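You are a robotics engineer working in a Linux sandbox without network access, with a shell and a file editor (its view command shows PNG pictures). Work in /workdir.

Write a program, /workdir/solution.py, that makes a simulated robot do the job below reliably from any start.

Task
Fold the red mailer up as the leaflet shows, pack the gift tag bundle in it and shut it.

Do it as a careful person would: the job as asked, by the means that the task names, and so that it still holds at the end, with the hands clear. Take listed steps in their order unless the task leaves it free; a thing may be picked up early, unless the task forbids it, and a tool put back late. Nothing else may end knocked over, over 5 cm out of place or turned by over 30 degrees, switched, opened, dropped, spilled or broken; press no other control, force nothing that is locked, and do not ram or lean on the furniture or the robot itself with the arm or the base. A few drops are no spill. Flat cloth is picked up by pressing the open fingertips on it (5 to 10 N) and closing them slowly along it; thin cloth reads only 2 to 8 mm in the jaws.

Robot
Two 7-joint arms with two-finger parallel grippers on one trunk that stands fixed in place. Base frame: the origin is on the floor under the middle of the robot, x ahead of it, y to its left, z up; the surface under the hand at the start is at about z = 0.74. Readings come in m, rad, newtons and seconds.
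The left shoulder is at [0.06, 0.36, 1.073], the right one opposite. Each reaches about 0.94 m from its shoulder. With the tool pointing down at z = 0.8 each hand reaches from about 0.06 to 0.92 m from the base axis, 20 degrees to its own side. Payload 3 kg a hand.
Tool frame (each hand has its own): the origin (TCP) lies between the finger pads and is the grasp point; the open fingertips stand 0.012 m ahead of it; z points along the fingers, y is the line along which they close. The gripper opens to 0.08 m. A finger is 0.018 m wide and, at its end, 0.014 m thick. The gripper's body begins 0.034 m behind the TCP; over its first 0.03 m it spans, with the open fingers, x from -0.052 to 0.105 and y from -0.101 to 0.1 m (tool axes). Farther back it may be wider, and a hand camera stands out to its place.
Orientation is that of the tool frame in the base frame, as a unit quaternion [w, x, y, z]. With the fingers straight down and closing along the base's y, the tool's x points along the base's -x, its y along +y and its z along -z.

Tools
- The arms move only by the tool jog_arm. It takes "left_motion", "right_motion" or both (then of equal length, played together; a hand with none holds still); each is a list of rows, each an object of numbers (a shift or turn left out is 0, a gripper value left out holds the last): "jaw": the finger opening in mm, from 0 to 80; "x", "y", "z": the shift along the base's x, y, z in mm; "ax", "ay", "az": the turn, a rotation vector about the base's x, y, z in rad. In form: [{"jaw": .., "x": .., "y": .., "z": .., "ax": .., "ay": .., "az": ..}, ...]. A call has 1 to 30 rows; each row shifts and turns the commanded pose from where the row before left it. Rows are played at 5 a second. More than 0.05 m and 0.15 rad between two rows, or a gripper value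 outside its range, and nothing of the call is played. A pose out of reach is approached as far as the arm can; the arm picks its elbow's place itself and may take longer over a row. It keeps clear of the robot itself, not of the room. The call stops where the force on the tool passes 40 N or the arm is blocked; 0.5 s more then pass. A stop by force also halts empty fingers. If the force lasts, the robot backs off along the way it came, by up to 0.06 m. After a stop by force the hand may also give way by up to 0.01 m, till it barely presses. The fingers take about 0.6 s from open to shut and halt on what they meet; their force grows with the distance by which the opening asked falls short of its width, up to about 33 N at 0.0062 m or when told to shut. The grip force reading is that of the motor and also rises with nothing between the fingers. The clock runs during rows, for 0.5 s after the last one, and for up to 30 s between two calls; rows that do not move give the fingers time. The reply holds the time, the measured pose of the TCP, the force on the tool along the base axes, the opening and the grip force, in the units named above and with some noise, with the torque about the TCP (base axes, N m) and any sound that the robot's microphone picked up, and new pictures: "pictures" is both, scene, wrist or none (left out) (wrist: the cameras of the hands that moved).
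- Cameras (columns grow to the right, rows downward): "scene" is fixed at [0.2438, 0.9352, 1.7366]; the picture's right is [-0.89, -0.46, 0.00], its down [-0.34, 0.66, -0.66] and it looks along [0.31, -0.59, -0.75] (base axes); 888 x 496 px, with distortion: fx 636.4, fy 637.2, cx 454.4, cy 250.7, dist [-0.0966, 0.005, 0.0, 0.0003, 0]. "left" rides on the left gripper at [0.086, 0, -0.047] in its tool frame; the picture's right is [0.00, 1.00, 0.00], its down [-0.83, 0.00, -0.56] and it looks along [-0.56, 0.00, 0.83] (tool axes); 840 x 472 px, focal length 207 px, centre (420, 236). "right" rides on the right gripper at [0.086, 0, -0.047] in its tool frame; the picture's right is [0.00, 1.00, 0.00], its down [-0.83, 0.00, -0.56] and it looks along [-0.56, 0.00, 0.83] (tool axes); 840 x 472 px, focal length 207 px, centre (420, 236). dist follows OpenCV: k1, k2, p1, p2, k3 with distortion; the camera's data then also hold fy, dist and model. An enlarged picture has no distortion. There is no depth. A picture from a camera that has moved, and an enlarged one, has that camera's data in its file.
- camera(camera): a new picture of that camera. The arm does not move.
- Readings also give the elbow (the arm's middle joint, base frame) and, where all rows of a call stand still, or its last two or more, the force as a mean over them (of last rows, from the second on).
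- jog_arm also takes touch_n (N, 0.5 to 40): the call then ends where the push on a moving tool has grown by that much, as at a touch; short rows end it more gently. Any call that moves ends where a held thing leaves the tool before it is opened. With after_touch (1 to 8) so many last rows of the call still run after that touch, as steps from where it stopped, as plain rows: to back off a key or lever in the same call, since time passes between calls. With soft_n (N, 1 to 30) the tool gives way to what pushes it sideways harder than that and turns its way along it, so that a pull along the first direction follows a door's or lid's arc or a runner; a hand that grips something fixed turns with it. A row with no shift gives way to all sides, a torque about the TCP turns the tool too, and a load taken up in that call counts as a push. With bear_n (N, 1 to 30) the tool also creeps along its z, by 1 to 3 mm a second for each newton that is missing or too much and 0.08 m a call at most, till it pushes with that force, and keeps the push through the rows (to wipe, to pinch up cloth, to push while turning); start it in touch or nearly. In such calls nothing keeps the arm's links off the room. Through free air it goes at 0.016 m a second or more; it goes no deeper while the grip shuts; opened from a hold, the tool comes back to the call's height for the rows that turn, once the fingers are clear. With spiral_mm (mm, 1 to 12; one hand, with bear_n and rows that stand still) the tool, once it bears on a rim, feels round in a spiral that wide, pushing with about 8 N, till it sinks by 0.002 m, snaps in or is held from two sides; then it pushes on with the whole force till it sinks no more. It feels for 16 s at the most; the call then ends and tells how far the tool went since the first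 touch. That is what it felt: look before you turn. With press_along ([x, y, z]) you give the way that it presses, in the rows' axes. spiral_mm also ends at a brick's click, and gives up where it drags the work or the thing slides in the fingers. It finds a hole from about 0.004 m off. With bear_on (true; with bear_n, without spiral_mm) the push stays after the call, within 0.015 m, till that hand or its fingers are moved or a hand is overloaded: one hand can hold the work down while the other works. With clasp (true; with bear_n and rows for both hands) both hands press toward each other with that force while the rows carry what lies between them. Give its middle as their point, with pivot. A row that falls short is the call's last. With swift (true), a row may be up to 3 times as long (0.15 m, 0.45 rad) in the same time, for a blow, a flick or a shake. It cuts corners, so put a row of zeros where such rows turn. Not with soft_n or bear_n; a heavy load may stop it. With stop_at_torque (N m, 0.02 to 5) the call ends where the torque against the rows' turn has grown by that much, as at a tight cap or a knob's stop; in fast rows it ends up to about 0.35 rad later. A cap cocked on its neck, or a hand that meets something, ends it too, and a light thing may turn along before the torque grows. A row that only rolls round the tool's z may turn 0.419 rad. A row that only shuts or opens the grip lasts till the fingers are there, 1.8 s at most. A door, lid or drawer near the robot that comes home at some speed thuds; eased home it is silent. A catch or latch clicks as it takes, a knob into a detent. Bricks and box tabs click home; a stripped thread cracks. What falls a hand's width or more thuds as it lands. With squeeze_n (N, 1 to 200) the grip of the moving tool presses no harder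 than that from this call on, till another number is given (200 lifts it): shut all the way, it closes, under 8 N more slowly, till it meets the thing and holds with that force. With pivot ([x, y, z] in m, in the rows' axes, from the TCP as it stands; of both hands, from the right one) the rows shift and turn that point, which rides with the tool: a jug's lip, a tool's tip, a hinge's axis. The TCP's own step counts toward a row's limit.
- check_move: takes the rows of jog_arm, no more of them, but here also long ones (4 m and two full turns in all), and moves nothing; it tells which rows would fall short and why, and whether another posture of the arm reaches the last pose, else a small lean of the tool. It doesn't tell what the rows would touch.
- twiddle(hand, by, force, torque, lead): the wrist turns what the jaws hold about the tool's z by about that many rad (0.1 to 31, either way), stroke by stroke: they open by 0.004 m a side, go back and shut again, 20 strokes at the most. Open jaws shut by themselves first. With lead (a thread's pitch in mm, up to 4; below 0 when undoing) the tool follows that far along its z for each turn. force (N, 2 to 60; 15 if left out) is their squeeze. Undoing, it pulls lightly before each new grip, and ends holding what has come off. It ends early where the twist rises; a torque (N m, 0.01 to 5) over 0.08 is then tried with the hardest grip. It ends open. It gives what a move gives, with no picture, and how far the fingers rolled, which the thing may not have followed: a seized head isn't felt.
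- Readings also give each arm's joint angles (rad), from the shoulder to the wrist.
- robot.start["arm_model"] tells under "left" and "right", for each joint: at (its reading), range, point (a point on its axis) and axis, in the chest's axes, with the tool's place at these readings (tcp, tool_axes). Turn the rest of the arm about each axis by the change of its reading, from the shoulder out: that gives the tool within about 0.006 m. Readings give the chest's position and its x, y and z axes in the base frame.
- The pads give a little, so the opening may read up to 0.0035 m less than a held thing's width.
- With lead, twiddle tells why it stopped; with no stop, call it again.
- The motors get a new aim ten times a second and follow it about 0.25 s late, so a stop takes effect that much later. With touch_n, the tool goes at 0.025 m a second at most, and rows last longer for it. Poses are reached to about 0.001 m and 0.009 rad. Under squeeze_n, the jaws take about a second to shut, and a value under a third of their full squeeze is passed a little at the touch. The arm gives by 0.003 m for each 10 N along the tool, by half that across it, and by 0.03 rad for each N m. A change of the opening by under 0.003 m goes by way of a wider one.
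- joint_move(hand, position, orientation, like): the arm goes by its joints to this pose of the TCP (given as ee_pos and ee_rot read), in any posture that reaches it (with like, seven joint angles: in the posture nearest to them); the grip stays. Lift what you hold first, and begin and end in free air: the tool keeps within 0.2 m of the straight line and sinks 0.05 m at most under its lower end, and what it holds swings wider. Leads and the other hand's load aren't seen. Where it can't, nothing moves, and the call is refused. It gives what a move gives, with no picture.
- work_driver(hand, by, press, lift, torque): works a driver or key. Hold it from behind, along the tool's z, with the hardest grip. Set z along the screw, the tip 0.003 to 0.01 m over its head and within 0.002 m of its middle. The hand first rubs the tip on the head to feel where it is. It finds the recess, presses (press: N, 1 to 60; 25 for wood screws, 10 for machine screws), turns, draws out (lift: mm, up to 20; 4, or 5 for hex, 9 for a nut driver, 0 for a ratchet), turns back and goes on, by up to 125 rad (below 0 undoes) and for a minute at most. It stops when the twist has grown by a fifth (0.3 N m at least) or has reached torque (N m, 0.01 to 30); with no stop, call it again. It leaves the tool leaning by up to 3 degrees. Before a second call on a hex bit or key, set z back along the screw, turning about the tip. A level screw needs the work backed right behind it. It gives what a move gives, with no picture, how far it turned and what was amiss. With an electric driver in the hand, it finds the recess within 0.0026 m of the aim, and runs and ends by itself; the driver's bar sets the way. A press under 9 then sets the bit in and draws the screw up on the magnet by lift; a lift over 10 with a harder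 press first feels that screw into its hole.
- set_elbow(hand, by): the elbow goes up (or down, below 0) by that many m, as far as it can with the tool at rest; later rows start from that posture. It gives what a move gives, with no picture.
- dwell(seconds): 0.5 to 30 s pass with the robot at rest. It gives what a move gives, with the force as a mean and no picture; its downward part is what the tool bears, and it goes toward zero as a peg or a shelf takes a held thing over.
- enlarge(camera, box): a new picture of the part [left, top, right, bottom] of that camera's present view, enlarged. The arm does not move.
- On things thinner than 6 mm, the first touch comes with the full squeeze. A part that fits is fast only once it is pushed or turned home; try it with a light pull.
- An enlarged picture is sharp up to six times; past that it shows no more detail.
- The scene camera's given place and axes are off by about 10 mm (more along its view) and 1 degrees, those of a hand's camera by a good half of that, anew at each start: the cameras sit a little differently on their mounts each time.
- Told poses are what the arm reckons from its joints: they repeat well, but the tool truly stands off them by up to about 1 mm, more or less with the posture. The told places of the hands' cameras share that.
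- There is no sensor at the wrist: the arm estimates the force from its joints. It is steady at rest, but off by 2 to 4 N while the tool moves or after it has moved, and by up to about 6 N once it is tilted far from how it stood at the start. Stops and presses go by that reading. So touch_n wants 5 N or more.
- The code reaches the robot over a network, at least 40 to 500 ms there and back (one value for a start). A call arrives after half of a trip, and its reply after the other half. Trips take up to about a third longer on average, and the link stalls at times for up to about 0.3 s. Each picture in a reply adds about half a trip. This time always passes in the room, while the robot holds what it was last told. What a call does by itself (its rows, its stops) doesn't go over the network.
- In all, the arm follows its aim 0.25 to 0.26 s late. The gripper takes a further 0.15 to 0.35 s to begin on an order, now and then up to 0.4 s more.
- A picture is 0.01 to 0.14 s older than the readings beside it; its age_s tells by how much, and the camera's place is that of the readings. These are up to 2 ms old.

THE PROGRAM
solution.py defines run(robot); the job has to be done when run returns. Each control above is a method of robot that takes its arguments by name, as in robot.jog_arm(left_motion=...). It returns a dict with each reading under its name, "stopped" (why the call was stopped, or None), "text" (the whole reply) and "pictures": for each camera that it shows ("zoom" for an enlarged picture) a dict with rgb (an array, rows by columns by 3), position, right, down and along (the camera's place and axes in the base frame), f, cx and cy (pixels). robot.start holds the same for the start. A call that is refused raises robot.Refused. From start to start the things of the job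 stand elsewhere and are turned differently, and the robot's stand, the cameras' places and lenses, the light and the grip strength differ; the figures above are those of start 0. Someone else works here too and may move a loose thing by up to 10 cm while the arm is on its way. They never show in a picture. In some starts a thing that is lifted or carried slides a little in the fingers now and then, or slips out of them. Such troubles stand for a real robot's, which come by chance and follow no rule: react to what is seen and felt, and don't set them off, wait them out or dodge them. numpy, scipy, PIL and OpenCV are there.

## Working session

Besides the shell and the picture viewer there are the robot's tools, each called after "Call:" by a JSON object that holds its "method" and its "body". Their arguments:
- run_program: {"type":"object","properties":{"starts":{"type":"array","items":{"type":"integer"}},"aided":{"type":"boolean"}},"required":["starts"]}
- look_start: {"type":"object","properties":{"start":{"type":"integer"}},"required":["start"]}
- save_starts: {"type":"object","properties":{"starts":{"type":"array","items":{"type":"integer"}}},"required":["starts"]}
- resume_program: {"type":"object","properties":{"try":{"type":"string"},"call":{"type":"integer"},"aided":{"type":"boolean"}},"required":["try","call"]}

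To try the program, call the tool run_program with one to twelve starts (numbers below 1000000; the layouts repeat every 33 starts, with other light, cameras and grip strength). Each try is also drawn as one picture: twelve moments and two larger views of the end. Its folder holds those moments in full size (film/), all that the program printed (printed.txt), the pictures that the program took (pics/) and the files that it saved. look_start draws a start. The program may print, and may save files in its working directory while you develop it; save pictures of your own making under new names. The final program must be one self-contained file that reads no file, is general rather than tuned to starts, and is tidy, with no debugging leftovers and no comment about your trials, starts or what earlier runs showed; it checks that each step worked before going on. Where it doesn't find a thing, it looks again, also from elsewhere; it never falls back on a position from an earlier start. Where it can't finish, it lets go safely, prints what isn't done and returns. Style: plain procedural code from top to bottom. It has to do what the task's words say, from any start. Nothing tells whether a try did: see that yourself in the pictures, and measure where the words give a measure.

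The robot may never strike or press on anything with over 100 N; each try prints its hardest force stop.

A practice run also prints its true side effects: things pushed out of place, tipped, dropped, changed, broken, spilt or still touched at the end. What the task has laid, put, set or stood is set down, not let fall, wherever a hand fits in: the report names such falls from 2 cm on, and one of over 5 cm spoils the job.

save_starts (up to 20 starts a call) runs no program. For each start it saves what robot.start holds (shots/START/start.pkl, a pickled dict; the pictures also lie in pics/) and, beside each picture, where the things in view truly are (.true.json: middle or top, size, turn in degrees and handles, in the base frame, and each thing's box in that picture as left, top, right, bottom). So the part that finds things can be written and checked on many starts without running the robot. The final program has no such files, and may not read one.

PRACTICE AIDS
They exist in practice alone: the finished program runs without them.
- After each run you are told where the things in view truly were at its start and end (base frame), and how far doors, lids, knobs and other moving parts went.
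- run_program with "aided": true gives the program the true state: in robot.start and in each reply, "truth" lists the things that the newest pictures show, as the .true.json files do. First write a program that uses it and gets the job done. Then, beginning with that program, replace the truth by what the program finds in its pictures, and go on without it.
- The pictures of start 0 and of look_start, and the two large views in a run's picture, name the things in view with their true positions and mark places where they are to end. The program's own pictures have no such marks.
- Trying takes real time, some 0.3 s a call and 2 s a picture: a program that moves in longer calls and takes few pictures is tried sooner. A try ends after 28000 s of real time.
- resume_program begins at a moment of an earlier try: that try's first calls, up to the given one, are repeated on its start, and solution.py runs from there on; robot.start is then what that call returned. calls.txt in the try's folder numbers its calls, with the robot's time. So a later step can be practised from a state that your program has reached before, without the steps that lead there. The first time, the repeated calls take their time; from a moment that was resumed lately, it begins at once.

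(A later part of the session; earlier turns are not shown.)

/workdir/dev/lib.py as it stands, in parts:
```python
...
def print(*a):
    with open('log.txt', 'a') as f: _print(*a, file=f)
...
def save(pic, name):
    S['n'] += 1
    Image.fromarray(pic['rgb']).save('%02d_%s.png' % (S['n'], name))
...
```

```bash
cd /workdir && cat dev/ends.py; cat src/d_job.py
```

```text
import sys, glob
from PIL import Image, ImageDraw
runs = sorted(glob.glob('/workdir/runs/%s_start*' % sys.argv[1])); W, H = 300, 220
m = Image.new('RGB', (4 * W, (len(runs) + 3) // 4 * H))
for i, r in enumerate(runs):
    im = Image.open(sorted(glob.glob(r + '/pics/*_right.png'))[-2]).convert('RGB').crop((290, 90, 550, 280)).resize((W, H), Image.LANCZOS)
    ImageDraw.Draw(im).text((3, 3), r.split('start')[-1], fill='yellow'); m.paste(im, (i % 4 * W, i // 4 * H))
m.save('/tmp/m.png')


# ---------------------------------------------------------------- looking

def photograph(robot):
    note(robot.camera(camera='right'))
    return make_view(now['pictures']['right'])


def look(robot, target, height, az):
    """Picture of the mat round a target, with the right hand's camera standing toward az of it."""
    spot = np.array(target[:2]) + (0.38 * height - 86) * turn('z', az)[:2, 0] - SHOULDER['right']
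    spot = SHOULDER['right'] + spot * min(1, 710 / np.linalg.norm(spot))
    travel(robot, {'right': way((*spot, 0), (0, 0, height - 47), az, spot=TCP, jaw=80)})
    return photograph(robot)


def survey(robot):
    """Find the blank and the table's edge, and true up the camera on the blank from several sides."""
    for target in ((660, 0), (700, 150), (600, -100)):
        views = [look(robot, target, 420, 180)]
        pose = search_mailer(views[0], {}, np.array(target), range(-180, 180, 6))
        views += [look(robot, pose, 300, -90), look(robot, (target[0] - 100, pose[1]), 400, 0), look(robot, pose, 275, -60)]
        mount[:] = 0
        pose, _, share = fit_mailer(views, pose, {}, calibrate=True)
        edge = find_table_edge(views[2])
        if share > 0.8 and edge:
            return dict(pose=pose, folds={}, fixed={}), edge
    raise Unfinished('the blank or the edge of the table was not found; nothing is done')


def observe(robot, mailer, *outcomes, from_behind=False):
    """Measure the mailer's pose and folds; outcomes are the folds that the last step may have left."""
    pose = mailer['pose']
    leans = [{'back': 86, 'lid': lid} for lid in (-17, -7, 3)] if 'flap' in mailer['fixed'] else [{}]      # of a lid that stands open
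    for height, aside in ((300, 0), (300, 0), (420, 40), (300, -40), (420, -60), (300, 20)):
        views = [look(robot, pose, height, -110 + wrap(2 * (pose[2] + 110)) / 2 + aside)]
        if from_behind:
            views.append(look(robot, place(pose, (-15, 25, 0)), 275, pose[2] + 130))
        fits = []
        for outcome, lean in itertools.product((*outcomes, {}), leans):
            folds = {**mailer['folds'], **lean, **outcome, **mailer['fixed']}
            rough = search_mailer(views[0], folds, np.array(pose[:2]), pose[2] + np.arange(-120, 121, 6))
            fit = fit_mailer(views, rough, folds, [name for name in folds if name not in mailer['fixed']])
            fits.append((sum(mismatch(view, *fit[:2]) for view in views), *fit))
        _, found, folds, share = min(fits, key=lambda fit: fit[0])
        if share > 0.6 and apart(found, pose) < 90:
            mailer.update(pose=found, folds=folds)
            return park(robot, 'right')
        if share > 0.4:
            pose = found
    raise Unfinished('the mailer could not be made out')


def locate_bundle(robot, edge, about):
    """Look for the bundle where it should be, then over the whole mat."""
    for target, height, az, radius in ((about, 300, 180, 170), ((edge + 260, -100), 420, 180, 330), ((edge + 220, -200), 420, -90, 330),
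                                       ((edge + 220, 150), 420, -90, 350)):
        bundle = find_bundle(look(robot, target, height, az), edge, target, radius)
        if bundle is not None:
            return bundle
    raise Unfinished('the gift tag bundle was not found')


def fetch_bundle(robot, edge, bundle, route, floor):
    """Move the bundle, or first draw it into reach; returns where it lies then and whether it was set down as planned."""
    if np.linalg.norm(bundle[:2] - SHOULDER['right']) > REACH:
        attempt(robot, draw_bundle_in, bundle)
        return locate_bundle(robot, edge, bundle), False
    laid = attempt(robot, move_bundle, bundle, edge, route, floor)
    return locate_bundle(robot, edge, route[-1][0] if laid else bundle), laid


# ---------------------------------------------------------------- the job

def station(name, edge):
    """Where the mailer has to lie for a step, so that both arms have room and reach."""
    return {'front': (edge + 59, 335 - edge / 2, -90), 'back': (edge + 100, np.interp(edge, (350, 450, 550), (295, 145, 80)), 24),
            'sides': (np.clip(640, edge + 130, edge + 252), 15, -90), 'lid': (edge + 165, 15, 0)}[name]


def lies_at(mailer, goal, along_x=8, along_y=22, twist=5):
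    pose = mailer['pose']
    return abs(pose[0] - goal[0]) < along_x and abs(pose[1] - goal[1]) < along_y and abs(wrap(pose[2] - goal[2])) < twist


def fold(mailer, name):
    return mailer['folds'].get(name, 0)


def carry_to(robot, mailer, goal, edge, *limits):
    for _ in until(lambda: lies_at(mailer, goal, *limits), 3, 'the mailer could not be shifted'):
        if attempt(robot, carry, mailer['pose'], goal, edge):
            mailer['pose'] = goal
        observe(robot, mailer)


def clear_bundle(robot, mailer, edge):
    """Set the bundle aside if it lies where the blank has to turn; returns where it is."""
    corners = np.vstack(panel_corners(mailer['pose'], {}))
    aside = np.array([edge + 60, min(-245, corners[corners[:, 0] < edge + 150, 1].min(initial=0) - 60), 0])
    bundle = locate_bundle(robot, edge, (edge + 280, mailer['pose'][1] - 230))
    for _ in until(lambda: bundle[0] < aside[0] + 30 and bundle[1] < aside[1] + 20, 5, 'the bundle could not be moved out of the way'):
        bundle, _ = fetch_bundle(robot, edge, bundle, [(aside, 33)], 0)
    return bundle


def fold_up(robot, mailer, edge):
    """Leaflet steps 2 to 5: front and back wall, the four ears, each side wall up and rolled in."""
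    goal = station('front', edge)
    for _ in until(lambda: fold(mailer, 'front') > 65, 3, 'the front wall is not up'):
        for _ in until(lambda: lies_at(mailer, goal) or fold(mailer, 'front') > 10, 7, 'the blank could not be slid to the edge'):
            stroke = plan_stroke(mailer['pose'], goal, edge)
            if attempt(robot, slide_blank, *stroke, edge):
                mailer['pose'] = stroke[2][-1]
            observe(robot, mailer)
        attempt(robot, raise_front_wall, mailer['pose'])
        observe(robot, mailer, {'front': 80}, {'front': 40})
    for _ in until(lambda: fold(mailer, 'back') > 76, 3, 'the back wall is not up'):
        carry_to(robot, mailer, station('back', edge), edge)
        attempt(robot, raise_back_wall, mailer['pose'])
        observe(robot, mailer, *({'back': back, 'lid': lid, 'flap': 0} for back, lid in ((85, -15), (63, -12), (40, 0))))
    mailer['fixed']['flap'] = 3
    goal = station('sides', edge)
    for side in (1, -1):
        front, back = ('front ear', side), ('back ear', side)
        for _ in until(lambda: min(fold(mailer, front), fold(mailer, back)) > 45, 3, 'the ears are not folded in'):
            carry_to(robot, mailer, goal, edge, 18, 25, 8)
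            attempt(robot, fold_ears, mailer['pose'], side)
            observe(robot, mailer, {front: 70, back: 70}, {front: 70}, {back: 70})
    for side in (-1, 1):
        wall = [(name, side) for name in ('outer', 'ridge', 'inner')]
        heard.clear()
        for _ in until(lambda: wall[0] in mailer['fixed'], 3, 'a side wall is not locked'):
            carry_to(robot, mailer, goal, edge, 18, 25, 8)
            attempt(robot, close_side, mailer['pose'], side, fold(mailer, wall[0]), side < 0)
            if heard.count('click') >= 2:
                mailer['fixed'].update(dict.fromkeys([*wall, ('front ear', side), ('back ear', side), 'front'], 90))
            observe(robot, mailer, *(dict.fromkeys(wall, angle) for angle in (90, 45)), {wall[0]: 25})


def pack(robot, mailer, edge, bundle):
    """Lay the bundle on the mailer's floor, coming in low over the right side wall."""
    def offset():
        return (bundle[:2] - mailer['pose'][:2]) @ turn('z', mailer['pose'][2])[:2, :2]

    def inside():
        room = np.array([58, 49.5]) - abs(turn('z', bundle[2] - mailer['pose'][2])[:2, :2]) @ (40.5, 24.5)
        return all(abs(offset()) < room)
    bundle = locate_bundle(robot, edge, bundle)
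    for _ in range(8):
        box, (u, v) = mailer['pose'], offset()
        if 22 < u < 170 and abs(v) < 90:        # no room for a finger between the bundle and the wall
            attempt(robot, draw_bundle_off, box, u, v)
            bundle, laid = locate_bundle(robot, edge, bundle), False
        else:
            stops = [(240, -30, 33 if u > 170 else 78), (150, -18, 68), (38, 2, 68), (0, 3, 24)]
            if abs(u) < 80 and abs(v) < 50:     # within the walls already
                stops = stops[-1:]
            bundle, laid = fetch_bundle(robot, edge, bundle, [((*place(box, stop)[:2], box[2] + 90), stop[2]) for stop in stops], 1.6)
        observe(robot, mailer)
        if laid and inside():
            break
    if not inside():
        raise Unfinished('the gift tag bundle is not in the mailer')


def shut(robot, mailer, edge):
    """Leaflet steps 6 and 7: the wings, then the lid with its tuck flap."""
    for side in (1, -1):
        wing = ('wing', side)
        for _ in until(lambda: wing in mailer['fixed'], 3, 'a wing of the lid is not folded'):
            carry_to(robot, mailer, station('sides', edge), edge, 18, 35, 8)
            if attempt(robot, fold_wing, mailer['pose'], side):
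                mailer['fixed'][wing] = 97
            observe(robot, mailer, {wing: 60})
    carry_to(robot, mailer, station('lid', edge), edge, 30, 40, 12)
    for _ in until(lambda: fold(mailer, 'lid') > 85 and fold(mailer, 'flap') > 65, 4, 'the lid is not shut'):
        attempt(robot, shut_lid, mailer['pose'])
        mailer['fixed'].pop('flap', None)
        observe(robot, mailer, *({'back': 90, 'lid': lid, 'flap': flap} for lid, flap in ((90, 90), (85, 40), (72, 95), (50, 60), (25, 25))),
                from_behind=True)


def run(robot):
    note(robot.start)
    aim.update({hand: measured(hand) for hand in HANDS})
    left = ['folding', 'packing', 'shutting']
    try:
        park(robot, 'left')
        mailer, edge = survey(robot)
        bundle = clear_bundle(robot, mailer, edge)
        observe(robot, mailer)
        fold_up(robot, mailer, edge)
        left.pop(0)
        pack(robot, mailer, edge, bundle)
        left.pop(0)
        shut(robot, mailer, edge)
        print('The mailer is folded, packed and shut.')
    except (Unfinished, Blocked, robot.Refused) as fault:
        back_out(robot)
        print(f"Not done: {', '.join(left)} ({str(fault) or 'an arm was blocked'}).")
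```

```bash
cd /workdir && for d in runs/092_* runs/093_*; do echo "$d calls=$(wc -l < $d/calls.txt) :: $(tail -1 $d/printed.txt | cut -c1-100)"; done; head -5 runs/093_start173/calls.txt | cut -c1-300; grep -n -i "stop\|force" runs/093_start173/calls.txt | cut -c1-260 | head -20
```

```text
runs/092_start154 calls=372 :: The mailer is folded, packed and shut.
runs/092_start155 calls=311 :: The mailer is folded, packed and shut.
runs/092_start156 calls=361 :: The mailer is folded, packed and shut.
runs/092_start157 calls=347 :: The mailer is folded, packed and shut.
runs/092_start159 calls=300 :: The mailer is folded, packed and shut.
runs/092_start160 calls=300 :: The mailer is folded, packed and shut.
runs/092_start161 calls=304 :: The mailer is folded, packed and shut.
runs/092_start163 calls=304 :: The mailer is folded, packed and shut.
runs/092_start164 calls=364 :: The mailer is folded, packed and shut.
runs/092_start165 calls=357 :: The mailer is folded, packed and shut.
runs/092_start166 calls=314 :: The mailer is folded, packed and shut.
runs/092_start181 calls=304 :: The mailer is folded, packed and shut.
runs/093_start167 calls=341 :: The mailer is folded, packed and shut.
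runs/093_start168 calls=302 :: The mailer is folded, packed and shut.
runs/093_start169 calls=340 :: The mailer is folded, packed and shut.
runs/093_start170 calls=309 :: The mailer is folded, packed and shut.
runs/093_start171 calls=344 :: The mailer is folded, packed and shut.
runs/093_start172 calls=316 :: The mailer is folded, packed and shut.
runs/093_start173 calls=309 :: The mailer is folded, packed and shut.
runs/093_start174 calls=310 :: The mailer is folded, packed and shut.
runs/093_start175 calls=334 :: The mailer is folded, packed and shut.
runs/093_start176 calls=318 :: The mailer is folded, packed and shut.
runs/093_start177 calls=305 :: The mailer is folded, packed and shut.
runs/093_start178 calls=310 :: The mailer is folded, packed and shut.
1 2.4 s jog_arm
2 3.6 s joint_move
3 5.4 s jog_arm
4 5.5 s camera
5 8.6 s jog_arm
```

```bash
cd /workdir && cat src/a_core.py src/c_steps.py
```

```text
"""Fold a roll-end mailer, pack the gift tag bundle in it and shut it.

Lengths are in mm and angles in degrees; heights count from the mat.  A pose on the mat is
(x, y, yaw).  Mailer axes: u runs along the front wall, v from the front wall to the lid.
"""
import contextlib
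import itertools
import re

import cv2
import numpy as np
from scipy.optimize import least_squares
from scipy.spatial.transform import Rotation

MAT = 740.0                      # height of the mat in the base frame
HANDS = ('left', 'right')
SHOULDER = {'left': np.array([60, 360]), 'right': np.array([60, -360])}
REACH = 765                      # from a shoulder, along the mat, with the fingers straight down
REST = {'left': (610, 520, 135), 'right': (630, -330, -135)}
POSTURE = {'left': (-0.28, 0.18, 0, 2.1, 0, 0.86, -1.06), 'right': (0.05, 0.18, 0, 2.1, 0, 0.86, -0.73)}   # joints at REST, elbow up
NOSE = (-9, 0, 12)               # fingertip edge away from the hand camera (tool frame)
HEEL = (9, 0, 12)                # fingertip edge on the camera's side
TIP = (0, 0, 12)
TCP = (0, 0, 0)

aim = {}                         # commanded (position, rotation) of each hand
now = {}                         # newest readings
heard = []                       # sounds picked up since the list was last cleared


class Unfinished(Exception):
    """The job cannot go on; the text says what is not done."""


class Blocked(Exception):
    """A move or a grip did not go as planned; the step has to be looked at again."""


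# ---------------------------------------------------------------- moving

def turn(axis, degrees):
    return Rotation.from_euler(axis, degrees, degrees=True).as_matrix()


def wrap(degrees):
    return (degrees + 180) % 360 - 180


def place(pose, point):
    """A point given in the axes of a pose on the mat, in the base frame."""
    return np.array([pose[0], pose[1], MAT]) + turn('z', pose[2]) @ np.array(point, float)


def way(pose, point, az, lean=0, spot=TIP, jaw=None):
    """Waypoint that puts a spot of the tool on a point.

    The fingers point down with the camera toward az; lean tips the wrist toward the camera.
    """
    rot = turn('z', pose[2] + az) @ turn('y', lean) @ np.diag([1.0, -1, -1])
    return place(pose, point) - rot @ np.array(spot, float), rot, jaw


def measured(hand):
    w, x, y, z = now[hand + '_ee_rot']
    return np.array(now[hand + '_ee_pos']) * 1000, Rotation.from_quat([x, y, z, w]).as_matrix()


def note(reply):
    now.update(reply)
    for sounds in re.findall(r'^heard:(.*)', reply['text'], re.MULTILINE):
        heard.extend(sound.strip() for sound in sounds.split(','))


def turn_between(start, end):
    return Rotation.from_matrix(end[1] @ start[1].T).as_rotvec()


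def row_between(start, end):
    row = dict(zip(('x', 'y', 'z', 'ax', 'ay', 'az'), map(float, [*(end[0] - start[0]), *turn_between(start, end)])))
    return row if end[2] is None else dict(row, jaw=float(end[2]))


def move(robot, ways, step=45, spin=0.14, tries=3, **options):
    """Run one or both hands through their waypoints, by at most step mm and spin rad a row.

    A stop that has not pushed the hands off their course was only a knock, and the move goes on.
    """
    stations = {hand: [aim[hand]] for hand in ways}
    for goals in zip(*ways.values()):
        legs = [(path, path[-1], goal) for path, goal in zip(stations.values(), goals)]
        size = max(max(np.linalg.norm(end[0] - start[0]) / step, np.linalg.norm(turn_between(start, end)) / spin) for _, start, end in legs)
        for share in np.linspace(0, 1, int(size - 1e-6) + 2)[1:]:
            for path, start, end in legs:
                path.append((start[0] + share * (end[0] - start[0]),
                             Rotation.from_rotvec(share * turn_between(start, end)).as_matrix() @ start[1], end[2]))
    for first in range(0, min(map(len, stations.values())) - 1, 30):
        parts = {hand: path[first:first + 31] for hand, path in stations.items()}
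        note(robot.jog_arm(**{hand + '_motion': list(map(row_between, part, part[1:])) for hand, part in parts.items()}, **options))
        if now['stopped']:
            row = re.search(r'row (\d+)', now['stopped'])
            rest = {hand: path[first + (int(row[1]) if row else 1):] for hand, path in stations.items()}
            rest = {hand: rest.get(hand) or [shifted(hand, 0)] * min(map(len, rest.values())) for hand in HANDS}
            aim.update({hand: measured(hand) for hand in HANDS})
            on_course = step <= 12 and not options and all(np.linalg.norm(aim[hand][0] - rest[hand][0][0]) < step + 14 for hand in HANDS)
            if not tries or not (on_course or 'left the tool' in now['stopped']):
                raise Blocked
            return move(robot, rest, step / 2, spin, tries - 1)
    aim.update({hand: path[-1][:2] for hand, path in stations.items()})
    if any(np.linalg.norm((measured(hand)[0] - aim[hand][0]) * (1, 1, 0.4)) > 15 for hand in ways):
        raise Blocked


def shifted(hand, shift, jaw=None):
    return aim[hand][0] + shift, aim[hand][1], jaw


def raised(hand, height):
    """The hand's present pose, lifted until the TCP is at least that high."""
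    return shifted(hand, [0, 0, max(0.0, MAT + height - aim[hand][0][2])])


def bear_down(hand, depth, touch=None):
    """Waypoint that pushes on from a touch by depth, about 2 N for each mm, without skidding outward."""
    position, rot = (touch or aim[hand])[:2]
    inward = SHOULDER[hand] - position[:2]
    return position + depth * np.array([*(0.3 * inward / np.linalg.norm(inward)), -1]), rot, None


def swing(hand, goal):
    """Waypoints to a goal that turn the hand through the side its last joint can reach."""
    middle = 100 if hand == 'left' else -100
    start = aim[hand]
    headings = [middle + wrap(np.degrees(np.arctan2(-rot[0, 1], rot[1, 1])) + 180 - middle) for rot in (start[1], goal[1])]
    tilts = [Rotation.from_matrix(turn('z', -az) @ rot) for az, rot in zip(headings, (start[1], goal[1]))]
    bend = (tilts[1] * tilts[0].inv()).as_rotvec()
    return [(start[0] + t * (goal[0] - start[0]),
             turn('z', headings[0] + t * (headings[1] - headings[0])) @ (Rotation.from_rotvec(t * bend) * tilts[0]).as_matrix(),
             goal[2]) for t in (1 / 3, 2 / 3, 1)]


def travel(robot, goals, height=225):
    """Up, across and turned, to above a waypoint for each hand."""
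    if any(aim[hand][0][2] < MAT + height - 1 for hand in goals):
        move(robot, {hand: [shifted(hand, [0, 0, 4]), shifted(hand, [0, 0, 12]), raised(hand, height)] for hand in goals})
    aim.update({hand: measured(hand) for hand in goals if np.linalg.norm(measured(hand)[0] - aim[hand][0]) > 1.5})
    move(robot, {hand: swing(hand, (np.array([*goal[0][:2], max(goal[0][2], MAT + height)]), goal[1], goal[2]))
                 for hand, goal in goals.items()})


def park(robot, *hands):
    """Take the hands up and aside, open, and undo the drift of their elbows.

    An arm that has wound a joint up to its end on the way goes on by its joints, if the hands are above the mailer.
    """
    goals = {hand: way(REST[hand], (0, 0, 220), 0, jaw=80) for hand in hands}
    away = {hand: goal for hand, goal in goals.items() if np.linalg.norm(goal[0] - aim[hand][0]) > 5}
    try:
        if away:
            travel(robot, away)
    except Blocked:
        aim.update({hand: measured(hand) for hand in away})
        if min(aim[hand][0][2] for hand in away) < MAT + 150:
            raise
    for hand, (position, rot, _) in goals.items():
        if abs(np.subtract(now[hand + '_joint angles'], POSTURE[hand])).max() > 0.2:
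            note(robot.joint_move(hand=hand, position=(position / 1000).tolist(),
                                  orientation=np.roll(Rotation.from_matrix(rot).as_quat(), 1).tolist(), like=POSTURE[hand]))
            aim[hand] = measured(hand)


def let_go(robot, hand):
    move(robot, {hand: [shifted(hand, 0, 25)] * 3 + [shifted(hand, [0, 0, 40], 40)]})


def back_out(robot):
    """After a blocked move: open what may hold something, and draw the hands back the way their fingers point."""
    aim.update({hand: measured(hand) for hand in HANDS})
    for hand in sorted(HANDS, key=lambda hand: -now[hand + '_width']):
        try:
            if now[hand + '_width'] > 0.0007:
                move(robot, {hand: [shifted(hand, 0, 70)] * 4}, squeeze_n=200)
            move(robot, {hand: [shifted(hand, -50 * aim[hand][1][:, 2])]}, step=10)
        except Blocked:
            aim[hand] = measured(hand)


def attempt(robot, step, *details):
    """Do one step and take the hands aside; False if it was blocked."""
    try:
        step(robot, *details)
        park(robot, *HANDS)
        return True
    except Blocked:
        back_out(robot)
        park(robot, *HANDS)
        return False


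def until(done, count, fault):
    """Rounds of a loop that repeats a step, count times at most, until it has worked."""
    for _ in range(count):
        if done():
            return
        yield
    if not done():
        raise Unfinished(fault)


# ---------------------------------------------------------------- shifting the mailer

def apart(pose, other):
    """How far the mailer's rim has to go from one pose to another."""
    return np.hypot(pose[0] - other[0], pose[1] - other[1]) + 2.8 * abs(wrap(pose[2] - other[2]))


def cage(pose, corner, leans, gap, heights=(0, 0)):
    """Waypoints that put the shut fingertips in opposite corners between an ear and a side wall."""
    ways = {}
    for hand, side, lean, height in zip(HANDS, (1, -1), leans, heights):
        sole = np.array([(x, y) for x in (0, 0 if lean else 18) for y in (-13.5, 13.5)]) @ turn('z', pose[2])[:2, :2]
        outward = side * np.array(corner)
        point = outward * (np.array([133.5, 51.5]) + gap - (outward * sole).min(0))
        ways[hand] = way(pose, (*point, height), 180 - pose[2], lean, HEEL, 0)
    return ways


def cage_in_reach(pose, corner, leans):
    tips = [point[0][:2] for point in cage(pose, corner, leans, 6).values()]
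    across = (tips[0][1] - tips[1][1]) / np.linalg.norm(tips[0] - tips[1])
    return across > 0.26 and all(315 < np.linalg.norm(tip - SHOULDER[hand]) < REACH + 3.2 * lean and (not lean or tip[0] > 650)
                                 for hand, tip, lean in zip(HANDS, tips, leans))


def plan_stroke(box, goal, edge):
    """The corners, leans and course of the stroke that brings the blank nearest to a goal."""
    need = wrap(goal[2] - box[2])
    middle = (np.clip(610, edge + 110, edge + 155), goal[1])
    courses = [[box, (*middle, box[2] + twist / 2), (*middle, box[2] + twist), (*goal[:2], box[2] + twist)][:3 + (twist == need)]
               for twist in (need, 0.75 * need, 0.5 * need, 0.25 * need, 0)]
    if abs(need) < 12:
        courses.append([box, (*goal[:2], box[2] + need)])
    strokes = []
    for course, corner, leans in itertools.product(courses, itertools.product((1, -1), repeat=2), ((0, 0), (24, 0), (0, 24))):
        poses = [box] + [pose for start, end in zip(course, course[1:]) for pose in np.linspace(start, end, int(apart(start, end) // 30) + 2)[1:]]
        poses = list(itertools.takewhile(lambda pose: cage_in_reach(pose, corner, leans), poses))
        if len(poses) > 1:
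            left = 0.7 * apart(poses[-1], (*middle, goal[2])) + apart(poses[-1], goal) + 5 * abs(wrap(poses[-1][2] - goal[2]))
            strokes.append((left + max(leans) + len(poses), corner, leans, poses))
    if not strokes:
        raise Unfinished('the blank lies out of reach')
    return min(strokes, key=lambda stroke: stroke[0])[1:]


def slide_blank(robot, corner, leans, poses, edge):
    """Slide the flat blank through poses, caged between two fingertips that skim the mat."""
    box = poses[0]

    def go(pose, gap, *levels, step):
        stations = [cage(pose, corner, leans, gap, level * np.ones(2)) for level in levels]
        move(robot, {hand: [station[hand] for station in stations] for hand in HANDS}, step=step)
        return np.array([(measured(hand)[0] + measured(hand)[1] @ HEEL)[2] - MAT for hand in HANDS])
    start = cage(box, corner, leans, 12)
    travel(robot, start, 150)
    go(box, 12, 30, 6, step=45)
    floor = go(box, 12, -1.5, step=1.2)
    if max(floor) > 1.5:
        raise Blocked
    floor = np.where([start[hand][0][0] < edge + 15 for hand in HANDS], 0.1, floor)
    level = floor + 1.5
    for pose, gap in [(box, gap) for gap in (12, 9, 5)] + [(pose, 1.5) for pose in poses]:
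        height = go(pose, gap, level, step=6) - floor
        level = level + 0.7 - height + 0.3 * (height < 0.15)
    go(poses[-1], 6, 6, step=6)


def pinch_front_wall(robot, hand, box, u, az, lean=0):
    height = 37 if lean else 44          # upright fingers stay above a packed bundle

    def at(z, jaw, v=-54):
        return way(box, (u, v, z), az, lean, TCP, jaw)
    travel(robot, {hand: at(0, 50, -75)})
    move(robot, {hand: [at(120, 50, -70), at(90, 50, -62), at(height, 50, -60), at(height, 25), at(height, 12)]}, step=25)
    move(robot, {hand: [at(height, 0)]})
    if now[hand + '_grip_force'] < 10 or not 0.0007 < now[hand + '_width'] < 0.004:
        raise Blocked


def release_front_wall(robot, hand):
    """Open an upright pinch; a wall that clings to a pad resists a dip, and is stripped off by a deeper one."""
    move(robot, {hand: [shifted(hand, 0, 20)] + [shifted(hand, 0, 30)] * 2 + [shifted(hand, [0, 0, -6])] * 2})
    for _ in range(3):
        if now[hand + '_wrist_force'][2] < 8:
            break
        move(robot, {hand: [shifted(hand, [0, 0, -4], jaw) for jaw in (30, 8, 8, 8, 30, 30, 30)]})


def carry(robot, box, goal, edge):
    """Slide the mailer to a goal by its front wall, turning it where it has room."""
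    twist = wrap(goal[2] - box[2])
    room = min(max(edge + 135, goal[0]), 680), min(goal[1], 180)
    course = [box, (*room, box[2] + 0.1 * twist), (*room, box[2] + 0.85 * twist)] if abs(twist) > 20 else [box]
    course.append((*goal[:2], box[2] + twist))
    poses = [pose for start, end in zip(course, course[1:]) for pose in np.linspace(start, end, int(apart(start, end) // 50) + 2)[1:]]
    pinch_front_wall(robot, 'right', box, -33, 0)
    move(robot, {'right': [way(pose, (-33, -54, 45), 0, spot=TCP) for pose in poses] + [way(poses[-1], (-33, -54, 44), 0, spot=TCP)]}, step=20)
    release_front_wall(robot, 'right')


# ---------------------------------------------------------------- folding

def press(robot, hand, box, point, az, lean, depth):
    """Set the open fingertips on the mailer's floor and push on."""
    def at(z):
        return way(box, (*point, z), az, lean, HEEL, 80)
    travel(robot, {hand: at(0)}, 150)
    move(robot, {hand: [at(40), at(10)]})
    move(robot, {hand: [at(4), at(1), bear_down(hand, depth, at(1))]}, step=3)


def raise_front_wall(robot, box):
    """The wall overhangs the table: hook it from below and bend it well past upright."""
    def at(v, z, lean=18):
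        return way(box, (30, v, z), -90, lean, NOSE, 0)

    def on(angle, radius=38):
        return at(-53.5 - radius * np.cos(np.radians(angle)), 0.8 + radius * np.sin(np.radians(angle)), 18 + max(0, angle - 60) / 15)
    press(robot, 'left', box, (-25, 20), 90, 24, 7)
    travel(robot, {'right': at(-118, 0)}, 100)
    move(robot, {'right': [at(-118, -24), at(-106, -24)]}, step=25)
    move(robot, {'right': [at(-101, -24), at(-96, -8), at(-91, 8), at(-86, 19), *map(on, (55, 70, 90, 115, 140))]}, step=6)
    move(robot, {'right': [on(150), on(156)] + [on(162)] * 15}, step=3)
    move(robot, {'right': [on(140), on(120), on(100, 39), on(80, 41), at(-85, 45), at(-110, 70)]}, step=12)


def raise_back_wall(robot, box):
    """The lid overhangs the table: plough under it, climb down to the wall and bend that.

    The hand that holds the floor has to make room for the last push; it then fences the front wall,
    coming from far out in case the sprung wall has shoved the mailer forward.
    """
    def at(v, z, lean):
        return way(box, (-42, v, z), 90 - 10 * np.clip((v - 100) / 130, 0, 1), lean, NOSE, 0)

    def on(angle, radius, lean, hinge=53.5):
        return at(hinge + radius * np.cos(np.radians(angle)), 0.8 + radius * np.sin(np.radians(angle)), lean)

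    def fence(v, z, lean=24):
        return way(box, (0, v, z), -90, lean, HEEL)
    press(robot, 'right', box, (0, -19), -90, 29, 10)
    travel(robot, {'left': at(272, 0, 45)}, 100)
    move(robot, {'left': [at(272, 20, 45), at(272, -8, 45), at(258, -8, 45)]}, step=25)
    move(robot, {'left': [at(250, -8, 45), at(246, 4, 45), at(244, 25, 45)]}, step=4)
    move(robot, {'left': [*(on(angle, 191 - angle / 12, 45) for angle in range(15, 76, 10)), on(90, 184, 47),
                          on(88, 115, 47), at(78, 100, 32), at(88, 46, 32),
                          on(65, 47, 39), on(80, 47, 38), on(100, 46, 37), on(122, 45, 36), on(143, 44, 33)]}, step=12)
    move(robot, {'right': [shifted('right', [0, 0, 5]), fence(-25, 15, 29), fence(-46, 44, 26), fence(-52, 60),
                           fence(-150, 60), fence(-150, 8), fence(-82, 6)]}, step=12)
    move(robot, {'left': [on(150, 44, 26, 51)] + [on(158, 44, 26, 51)] * 20}, step=3)
    move(robot, {'left': [on(140, 44, 30, 51), on(120, 45, 33, 51), on(100, 45, 36, 51), on(80, 46, 38, 51),
                          at(95, 48, 38), at(140, 60, 38)]}, step=12)
    move(robot, {'right': [fence(-110, 12)]})


def mirrored(box, side, point, az, lean, spot=TIP, jaw=None):
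    """Waypoint for the mailer's right side (1) or, mirrored, for its left side (-1)."""
    return way(box, (side * point[0], *point[1:]), az if side > 0 else 180 - az, lean, (spot[0], side * spot[1], spot[2]), jaw)


def hands_for(side):
    """The hand that works on a side of the mailer, and the one that holds."""
    return ('right', 'left') if side > 0 else ('left', 'right')


def fold_ears(robot, box, side):
    """Push the front and the back ear of a side in over the floor, well past square."""
    hand, holder = hands_for(side)

    def front(u, v):
        return mirrored(box, side, (u, v, 30), 0, 30, (-9, -40, 12), 80)

    def back(u, v, az, lean=25, z=26):
        return mirrored(box, side, (u, v, z), az, lean, (0, 47, 12), 80)
    pinch_front_wall(robot, holder, box, -59 * side, 90 + 90 * side, 33)
    travel(robot, {hand: front(112, -95)})
    move(robot, {hand: [front(112, -95)]})
    move(robot, {hand: [front(112, -62), front(108, -42), front(95, -30), front(80, -22), front(64, -25), front(54, -33), front(50, -41)]}, step=10)
    move(robot, {hand: [front(54, -30), front(66, -20), front(95, -20), front(140, -20),
                        back(165, 30, -40, 22), back(165, 92, -45, 30), back(120, 92, -45, 30)]}, step=30)
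    move(robot, {hand: [back(122, 70, -45, 28), back(121, 50, -58), back(112, 30, -76), back(97, 20, -80), back(80, 18, -80, 24),
                        back(63, 24, -78, 22), back(57, 29, -78, 22)]}, step=10)
    move(robot, {hand: [back(63, 22, -78, 22), back(80, 17, -78, 23), back(110, 13, -78, 23), back(150, 0, -60, 23), back(160, 0, -60, 23, 70)]}, step=20)
    let_go(robot, holder)


def rock_mailer(robot, box, side):
    """Tip the mailer over a side crease and back, which leaves that side flap standing off the mat."""
    holder = hands_for(side)[1]
    grip, crease = aim[holder], place(box, (85.85 * side, 0, 0.8))

    def rocked(angle):
        rot = turn('z', box[2]) @ turn('y', side * angle) @ turn('z', -box[2])
        return crease + rot @ (grip[0] - crease) - [0, 0, angle / 12], rot @ grip[1], None
    move(robot, {holder: [rocked(angle) for angle in (7, 15, 25, 35, 45, 55, 62, 62, 62, 62, 45, 30, 15, 2)]}, step=20)
    move(robot, {holder: [(*grip, 12)] * 5})
    move(robot, {holder: [(*grip, 0)] * 2})


def right_back_wall(robot, box, side):
    """Draw the lid forward: a back wall that leans away lifts its ear into the side wall's fold."""
    hand = hands_for(side)[0]

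    def at(v, z):
        return mirrored(box, side, (55, v, z), 0, 40, jaw=80)
    travel(robot, {hand: at(108, 225)})
    move(robot, {hand: [at(108, 172)]})
    move(robot, {hand: [at(-5, 172)] * 4 + [at(65, 172), at(65, 230)]}, step=12)


def roll_side_wall(robot, box, side, curled):
    """Swing the side flap up, then over the ears and down inside; a curled flap needs a tighter arc."""
    hand = hands_for(side)[0]

    def at(u, z, az=0, lean=30, jaw=0):
        return mirrored(box, side, (u, -12, z), az, lean, (0, jaw / 2 + 7, 12), jaw)
    if curled:
        rise = [at(140, 18), at(118, 24), at(104, 38), at(97, 52, -15, 30, 20), at(92, 64, -25, 30, 46), at(81, 70, -35, 28, 46)]
    else:
        rise = [at(178, 20), at(168, 38), at(154, 56), at(137, 71), at(118, 79, -15, 30, 20), at(97, 80, -25, 30, 46), at(81, 77, -35, 28, 46)]
    travel(robot, {hand: at(260, 18)}, 120)
    move(robot, {hand: [at(225, 18), at(195, 18)]}, step=30)
    move(robot, {hand: rise + [at(66, 70, -55, 22, 46), at(55, 61, -75, 14, 46), *(at(u, z, -90, 5, 46) for u, z in ((50, 54), (48, 42), (48, 34)))]}, step=8)
    for jaw, z in ((35, 32), (35, 24), (32, 17), (27, 12), (20, 13), (13, 14), (0, 15)):
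        move(robot, {hand: [mirrored(box, side, (min(83.6, 88 - jaw / 2), -12, z), -90, 0, jaw=jaw)] * 2}, step=4)
    if now[hand + '_width'] < 0.0045:
        raise Blocked


def lock_side_wall(robot, box, side):
    """Press the ridge down with the palm, the wall between the pads, until both tabs click."""
    hand = hands_for(side)[0]

    def astride(z, jaw):
        return mirrored(box, side, (83.6, -12, z), -90, 0, jaw=jaw)
    for depth in (3, 6, 9, 12) + (3, 6, 9, 12, 15, 18) * 2:
        if depth == 3:
            move(robot, {hand: [astride(15, 0)] * 2 + [astride(15, 9)] * 3}, squeeze_n=200)
        move(robot, {hand: [(*bear_down(hand, depth, astride(8, 9))[:2], 9)] * 2}, step=4, squeeze_n=200)
        if heard.count('click') < 2:
            move(robot, {hand: [shifted(hand, 0, 0)] * 2}, squeeze_n=8)
        if heard.count('click') >= 2:
            break
    move(robot, {hand: [astride(8, 60)] * 4 + [astride(100, 60)]}, squeeze_n=200)


def close_side(robot, box, side, standing, first):
    holder = hands_for(side)[1]
    pinch_front_wall(robot, holder, box, -59 * side, 90 + 90 * side, 33)
    if standing < 15:
        rock_mailer(robot, box, side)
        box = (*place(box, (2 * side, 0, 0))[:2], box[2])
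    move(robot, {holder: [bear_down(holder, 3)]}, step=4)
    if first:
        right_back_wall(robot, box, side)
    roll_side_wall(robot, box, side, standing > 35)
    move(robot, {holder: [bear_down(holder, -3)]})
    lock_side_wall(robot, box, side)
    let_go(robot, holder)


def fold_wing(robot, box, side):
    """Swing a lid wing round with one fingertip, then squeeze it flat so that it stays square."""
    hand, holder = hands_for(side)

    def at(u, v, z=102, jaw=80):
        return mirrored(box, side, (u, v, z), 0, 62, (0, jaw / 2, 12), jaw)

    def on(angle):
        return at(80 + 29 * np.cos(np.radians(angle)), 57 - 29 * np.sin(np.radians(angle)))
    pinch_front_wall(robot, holder, box, -33 * side, 90 + 90 * side)
    travel(robot, {hand: at(165, 88, 170)})
    move(robot, {hand: [at(165, 88), at(110, 88)]}, step=25)
    move(robot, {hand: [on(angle) for angle in range(0, 141, 20)]}, step=7)
    for jaw, v in ((58, 44), (36, 48), (18, 53), (0, 60)):
        move(robot, {hand: [shifted(hand, 0, jaw)] * 3})
        move(robot, {hand: [at(55, v, jaw=jaw)]})
    move(robot, {hand: [at(55, 60, jaw=0)] * 5})
    doubled = 0.003 < now[hand + '_width'] < 0.009
    move(robot, {hand: [at(55, 44, jaw=30)] * 2 + [at(60, 20, jaw=70)] * 2})
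    move(robot, {hand: [at(80, 2), at(115, 0), at(165, 0)]}, step=14)
    release_front_wall(robot, holder)
    if not doubled:
        raise Blocked


def shut_lid(robot, box):
    """Lower the lid, bend the tuck flap over the front wall, lift it in behind that and press."""
    def front(v, z, lean=30):
        return way(box, (0, v, z), -90, lean, NOSE, 80)

    def back(v, z, lean, spot=NOSE):
        return way(box, (0, v, z), 90, lean, spot, 80)

    def on(angle):
        return back(53.5 - 37 * np.cos(np.radians(angle)), 51.6 + 37 * np.sin(np.radians(angle)), 26 + angle / 4.5)

    def hinge(lean, depth):
        return bear_down('left', depth, back(49, 52, lean, (6, 0, 12)))
    travel(robot, {'left': back(110, 0, 47), 'right': front(-135, 0, 40)})
    move(robot, {'left': [back(110, 88, 47), back(90, 88, 47), back(75, 88, 47)],
                 'right': [front(-135, 42, 40), front(-66, 42, 40), front(-52, 42, 40)]}, step=20)
    move(robot, {'left': [on(angle) for angle in (95, 80, 65, 50, 38)]}, step=5)
    move(robot, {'right': [front(-135, 42, 40), front(-135, 80)]})
    move(robot, {'left': [on(angle) for angle in (25, 12, 8)]}, step=4)
    move(robot, {'right': [front(-78, 90), front(-78, 58)]}, step=20)
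    move(robot, {'left': [shifted('left', [0, 0, 12]), hinge(38, -12), hinge(38, 0)]}, step=10)
    move(robot, {'left': [hinge(38, 7)]}, step=3)
    move(robot, {'right': [front(-78, 48), front(-76, 38), front(-71, 31), front(-63, 30), front(-58, 40), front(-56, 51), front(-54, 62),
                           front(-51, 72), front(-48, 80), front(-44, 88)]}, step=4)
    move(robot, {'right': [front(-42, 86), front(-42, 86), front(-44, 77), front(-46, 66)]}, step=3)
    move(robot, {'left': [hinge(30, 10), hinge(21, 10)]}, step=3, spin=0.07)
    move(robot, {'right': [front(-48, 61), front(-56, 62), front(-66, 64)]}, step=4)
    move(robot, {'left': [hinge(21, 0), hinge(24, -10), back(90, 110, 30)], 'right': [front(-66, 70), front(-66, 85), front(-66, 105)]}, step=15)
    press_lid(robot, box)


def press_lid(robot, box):
    def at(z):
        return way(box, (0, -42, z), -90, 20, HEEL, 80)
    travel(robot, {'right': at(0)}, 110)
    move(robot, {'right': [at(90), at(56)]}, step=5)
    move(robot, {'right': [at(50)] + [at(47)] * 10 + [at(60)]}, step=3)


# ---------------------------------------------------------------- the bundle

def draw_bundle_in(robot, bundle):
    """Draw a far bundle toward the shoulder with the fingertips on its top."""
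    inward = SHOULDER['right'] - bundle[:2]
    pose = (*bundle[:2], np.degrees(np.arctan2(inward[1], inward[0])))

    def at(along, z):
        return way(pose, (along, 0, z), 0, 33, HEEL, 0)
    travel(robot, {'right': at(5, 0)}, 90)
    move(robot, {'right': [at(5, 32)]}, step=20)
    move(robot, {'right': [at(5, 21), at(6, 18)]}, step=3)
    move(robot, {'right': [at(np.linalg.norm(inward) - REACH + 50, 19)]}, step=6)


def draw_bundle_off(robot, box, u, v):
    """Draw the bundle off the right side wall, inward or outward, with a fingertip on its top; one on edge falls flat."""
    def at(u, z):
        return way(box, (u, min(v, 3), z), -90, 4, (0, 47, 12), 80)
    start, goal = (max(u + 4, 122), max(u + 50, 205)) if u > 86 else (min(u, 58), 8)
    park(robot, 'right')
    pinch_front_wall(robot, 'left', box, -59, 180, 33)
    travel(robot, {'right': at(start, 0)}, 120)
    move(robot, {'right': [at(start, 80)]}, step=25)
    with contextlib.suppress(Blocked):
        move(robot, {'right': [at(start, 18)]}, step=3, touch_n=6)
    top = aim['right'][0][2] - at(start, 0)[0][2]
    move(robot, {'right': [at(start, top - 3), at(goal, top - 3)]}, step=4)
    let_go(robot, 'left')


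def over_bundle(bundle, z, jaw=None):
    return way(bundle, (0, 0, z), 180, 4, jaw=jaw)


def set_bundle_down(robot, floor):
    """Lower the bundle, if it is still in the fingers, until it rests on something."""
    if now['right_width'] > 0.015:
        with contextlib.suppress(Blocked):
            move(robot, {'right': [shifted('right', [0, 0, MAT + floor + 21 - aim['right'][0][2]])]}, step=4, tries=0, touch_n=12)
    move(robot, {'right': [shifted('right', 0, 66)] * 3}, squeeze_n=200)


def check_grip():
    if not 0.044 < now['right_width'] < 0.053:
        raise Blocked


def move_bundle(robot, bundle, edge, route, floor):
    """Take the bundle across its width, carry it along a route of (pose, height of the fingertips) and set it down."""
    travel(robot, {'right': over_bundle(bundle, 0, 80)}, 120)
    seen = find_bundle(photograph(robot), edge, bundle, 40)
    if seen is None:
        raise Blocked
    seen[2] = bundle[2] + wrap(2 * (seen[2] - bundle[2])) / 2
    move(robot, {'right': [over_bundle(seen, 34)]}, step=25)
    move(robot, {'right': [over_bundle(seen, 9)]}, step=5, touch_n=12)
    move(robot, {'right': [over_bundle(seen, 9, 55)] * 2 + [over_bundle(seen, 9, 0)] * 2}, squeeze_n=20)
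    (first, height), last = route[0], route[-1][0]
    try:
        check_grip()
        travel(robot, {'right': over_bundle(first, 0)}, height + 12)
        check_grip()
        move(robot, {'right': [*(over_bundle(*stop) for stop in route[1:]), over_bundle(last, floor + 20)]}, step=20, tries=0)
        check_grip()
    finally:
        set_bundle_down(robot, floor)
    move(robot, {'right': [over_bundle(last, 110)]})
    travel(robot, {'right': over_bundle(first, 0)}, 120)
```

```bash
cd /workdir && cat dev/durs.py; python - <<'E'
import glob,re
for d in sorted(glob.glob('runs/09[23]_start*')):
    L=[l.split() for l in open(d+'/calls.txt') if l.strip()]
    names=[l[3] for l in L]
    segs=[];n=0
    for x in names:
        if x=='camera': segs.append(n);n=0
        elif x=='jog_arm': n+=1
    print(d[-3:], ' '.join(map(str,segs)))
E
```

```text
import sys
r, a, b = sys.argv[1], int(sys.argv[2]), int(sys.argv[3]); t0 = 0; out = []
for l in open('/workdir/runs/%s/calls.txt' % r):
    p = l.split()
    if not p[0].isdigit(): continue
    n, t = int(p[0]), float(p[1])
    if a <= n <= b: out.append('%d:%s' % (n, 'CAM' if p[3] == 'camera' else '%.1f%s' % (t - t0, 'J' if p[3] == 'joint_move' else '')))
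    t0 = t
print(r, ' '.join(out))
154 2 1 1 1 1 1 13 1 21 15 24 12 9 16 10 14 14 31 28 2 1 13 1 22 22 9 20 1 20 1
155 2 1 1 1 1 7 1 13 1 22 12 9 16 9 14 14 30 27 2 1 13 1 22 22 9 20 1
156 2 1 1 1 1 1 13 1 19 16 21 12 9 16 9 14 14 34 29 2 1 9 1 2 13 1 22 22 9 20 1
157 2 1 1 1 1 1 13 1 21 24 14 12 9 16 10 14 14 31 27 2 1 13 1 22 22 9 20 1
159 2 1 1 1 1 1 13 1 18 12 9 16 9 14 14 31 27 2 1 13 1 22 22 9 20 1
160 2 1 1 1 1 1 13 1 17 12 9 16 9 14 14 32 27 2 1 13 1 22 22 9 20 1
161 2 1 1 1 1 1 13 1 18 12 9 16 9 14 14 32 30 2 1 13 1 22 22 9 20 1
163 2 1 1 1 1 1 13 1 21 12 9 16 10 14 14 30 27 2 1 13 1 22 22 9 20 1
164 2 1 1 1 1 7 1 13 1 18 14 18 18 12 9 16 9 14 14 31 27 2 1 13 1 22 22 9 20 1
165 2 1 1 1 1 1 13 1 15 17 22 13 12 9 16 9 14 14 32 29 2 1 13 1 22 22 9 20 1
166 2 1 1 1 1 1 13 1 17 12 9 16 10 14 14 14 30 27 2 1 13 1 22 22 9 20 1
181 2 1 1 1 1 1 13 1 15 12 9 16 9 14 14 33 30 2 1 13 1 22 22 9 20 1
167 2 1 1 1 1 7 1 13 1 18 25 12 9 16 10 14 14 32 30 2 1 13 1 22 22 9 20 1
168 2 1 1 1 1 1 13 1 18 12 9 16 9 14 14 32 28 2 1 13 1 22 22 9 20 1
169 2 1 1 1 1 1 13 1 22 13 12 9 16 10 14 14 14 33 28 2 1 13 1 22 22 9 21 1
170 2 1 1 1 1 1 13 1 20 12 9 16 9 14 14 33 30 2 1 13 1 22 22 9 20 1
171 2 1 1 1 1 1 13 1 18 24 12 9 16 9 14 14 36 28 2 1 13 1 9 22 22 9 20 1
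172 2 1 1 1 1 1 13 1 17 13 12 9 16 9 14 14 33 28 2 1 13 1 22 22 9 20 1
173 2 1 1 1 1 1 13 1 22 12 9 16 9 14 14 34 30 2 1 13 1 22 22 9 21 1
174 2 1 1 1 1 1 13 1 24 12 9 16 10 14 14 33 29 2 1 13 1 22 22 9 20 1
175 2 1 1 1 1 1 13 1 22 1 24 12 9 16 9 14 14 32 27 2 1 13 1 22 22 9 20 1
176 2 1 1 1 1 1 13 1 33 12 9 16 10 14 14 31 27 2 1 13 1 22 22 9 20 1
177 2 1 1 1 1 1 13 1 22 12 9 16 9 14 14 32 27 2 1 13 1 22 22 9 20 1
178 2 1 1 1 1 1 13 1 23 12 9 16 10 14 14 32 28 2 1 13 1 22 22 9 20 1
```

```bash
cd /workdir && ls runs/092_start156/pics | grep png | tr '\n' ' '; echo; python dev/durs.py 092_start156 225 290; ls runs/092_start154/pics | grep png | tr '\n' ' '; echo; python dev/durs.py 092_start154 305 372; python dev/durs.py 093_start173 275 309;  python dev/durs.py 093_start174 277 310; python dev/durs.py 093_start169 305 340
```

```text
000_left.png 000_right.png 000_scene.png 004_right.png 006_right.png 009_right.png 011_right.png 014_right.png 016_right.png 034_right.png 037_right.png 064_right.png 087_right.png 113_right.png 131_right.png 145_right.png 166_right.png 179_right.png 197_right.png 215_right.png 255_right.png 288_right.png 291_right.png 294_right.png 304_right.png 306_right.png 309_right.png 324_right.png 326_right.png 351_right.png 375_right.png 387_right.png 410_right.png 412_right.png 
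092_start156 225:1.8 226:1.3 227:1.4 228:2.0 229:1.1 230:1.6 231:1.7 232:0.9 233:1.7 234:1.6 235:1.5 236:1.7 237:2.2 238:2.5 239:1.9 240:3.2 241:1.4J 242:2.5 243:CAM 244:4.5 245:2.1 246:CAM 247:2.6 248:CAM 249:1.9 250:1.8 251:1.7 252:1.7 253:2.0 254:1.7 255:1.7 256:2.0 257:1.9 258:CAM 259:3.8 260:CAM 261:3.3 262:1.9 263:CAM 264:2.0 265:1.7 266:2.6 267:1.3 268:1.4 269:3.7 270:1.5 271:1.7 272:1.3 273:2.0 274:1.7 275:2.1 276:2.5 277:CAM 278:3.8 279:CAM 280:3.1 281:3.2 282:3.4 283:1.4 284:3.1 285:2.4 286:4.5 287:1.7 288:1.0 289:1.7 290:0.9
000_left.png 000_right.png 000_scene.png 003_right.png 006_right.png 008_right.png 011_right.png 013_right.png 016_right.png 034_right.png 036_right.png 066_right.png 086_right.png 118_right.png 135_right.png 149_right.png 171_right.png 183_right.png 201_right.png 219_right.png 255_right.png 288_right.png 291_right.png 293_right.png 308_right.png 310_right.png 335_right.png 360_right.png 372_right.png 395_right.png 397_right.png 421_right.png 424_right.png 
092_start154 305:2.4 306:2.5 307:2.1 308:2.0 309:3.2 310:2.6 311:CAM 312:3.8 313:2.5 314:3.4 315:1.1 316:5.1 317:2.5 318:1.9 319:4.3 320:1.7J 321:2.5 322:CAM 323:3.2 324:3.3 325:4.3 326:3.1 327:1.5 328:1.7 329:1.8 330:1.9 331:1.4 332:6.9 333:2.7 334:1.8 335:2.3 336:2.2 337:1.3 338:2.5 339:4.1 340:1.9 341:3.4 342:1.4J 343:3.5 344:CAM 345:2.7 346:CAM 347:5.2 348:3.3 349:4.3 350:3.1 351:1.5 352:1.8 353:1.7 354:1.9 355:1.3 356:6.8 357:2.9 358:1.7 359:2.4 360:2.1 361:1.5 362:2.5 363:4.1 364:2.1 365:3.5 366:1.7J 367:1.4J 368:3.4 369:CAM 370:2.7 371:CAM 372:4.5
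093_start173 275:4.2 276:1.2 277:3.2 278:2.2 279:1.8 280:4.2 281:1.2J 282:2.4 283:CAM 284:3.1 285:2.7 286:3.4 287:3.0 288:1.4 289:1.8 290:1.2 291:1.6 292:1.8 293:1.2 294:6.6 295:2.6 296:1.7 297:2.2 298:2.0 299:1.2 300:2.5 301:4.0 302:1.8 303:2.5 304:1.2J 305:2.4 306:CAM 307:2.4 308:CAM 309:4.4
093_start174 277:3.2 278:1.0 279:4.8 280:2.1 281:1.9 282:5.0 283:1.7J 284:3.1 285:CAM 286:3.9 287:3.2 288:3.4 289:3.1 290:1.5 291:1.7 292:1.6 293:1.8 294:1.2 295:6.7 296:2.6 297:1.8 298:2.2 299:2.0 300:1.2 301:2.5 302:4.0 303:1.8 304:3.2 305:1.4J 306:2.4 307:CAM 308:2.5 309:CAM 310:4.8
093_start169 305:2.4 306:3.2 307:1.1 308:4.8 309:1.9 310:1.8 311:4.2 312:1.5J 313:2.4 314:CAM 315:3.2 316:2.5 317:3.4 318:3.0 319:1.4 320:1.6 321:1.6 322:2.0 323:0.8 324:1.1 325:6.6 326:2.6 327:1.6 328:2.1 329:2.0 330:1.2 331:2.3 332:4.0 333:1.8 334:3.1 335:1.3J 336:2.3 337:CAM 338:2.4 339:CAM 340:4.3
```

```bash
cd /workdir && python - <<'E'
from PIL import Image, ImageDraw
items=[('092_start156',n) for n in (291,294,304,306,309,324)]+[('092_start154',n) for n in (395,397,424)]
W,H=560,315
m=Image.new('RGB',(3*W,3*H))
for i,(r,n) in enumerate(items):
    im=Image.open(f'runs/{r}/pics/{n:03d}_right.png').convert('RGB').crop((180,70,660,340)).resize((W,H),Image.LANCZOS)
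    ImageDraw.Draw(im).text((3,3),f'{r} {n}',fill='yellow'); m.paste(im,(i%3*W,i//3*H))
m.save('/tmp/m2.png')
E
```

```text
(no output)
```

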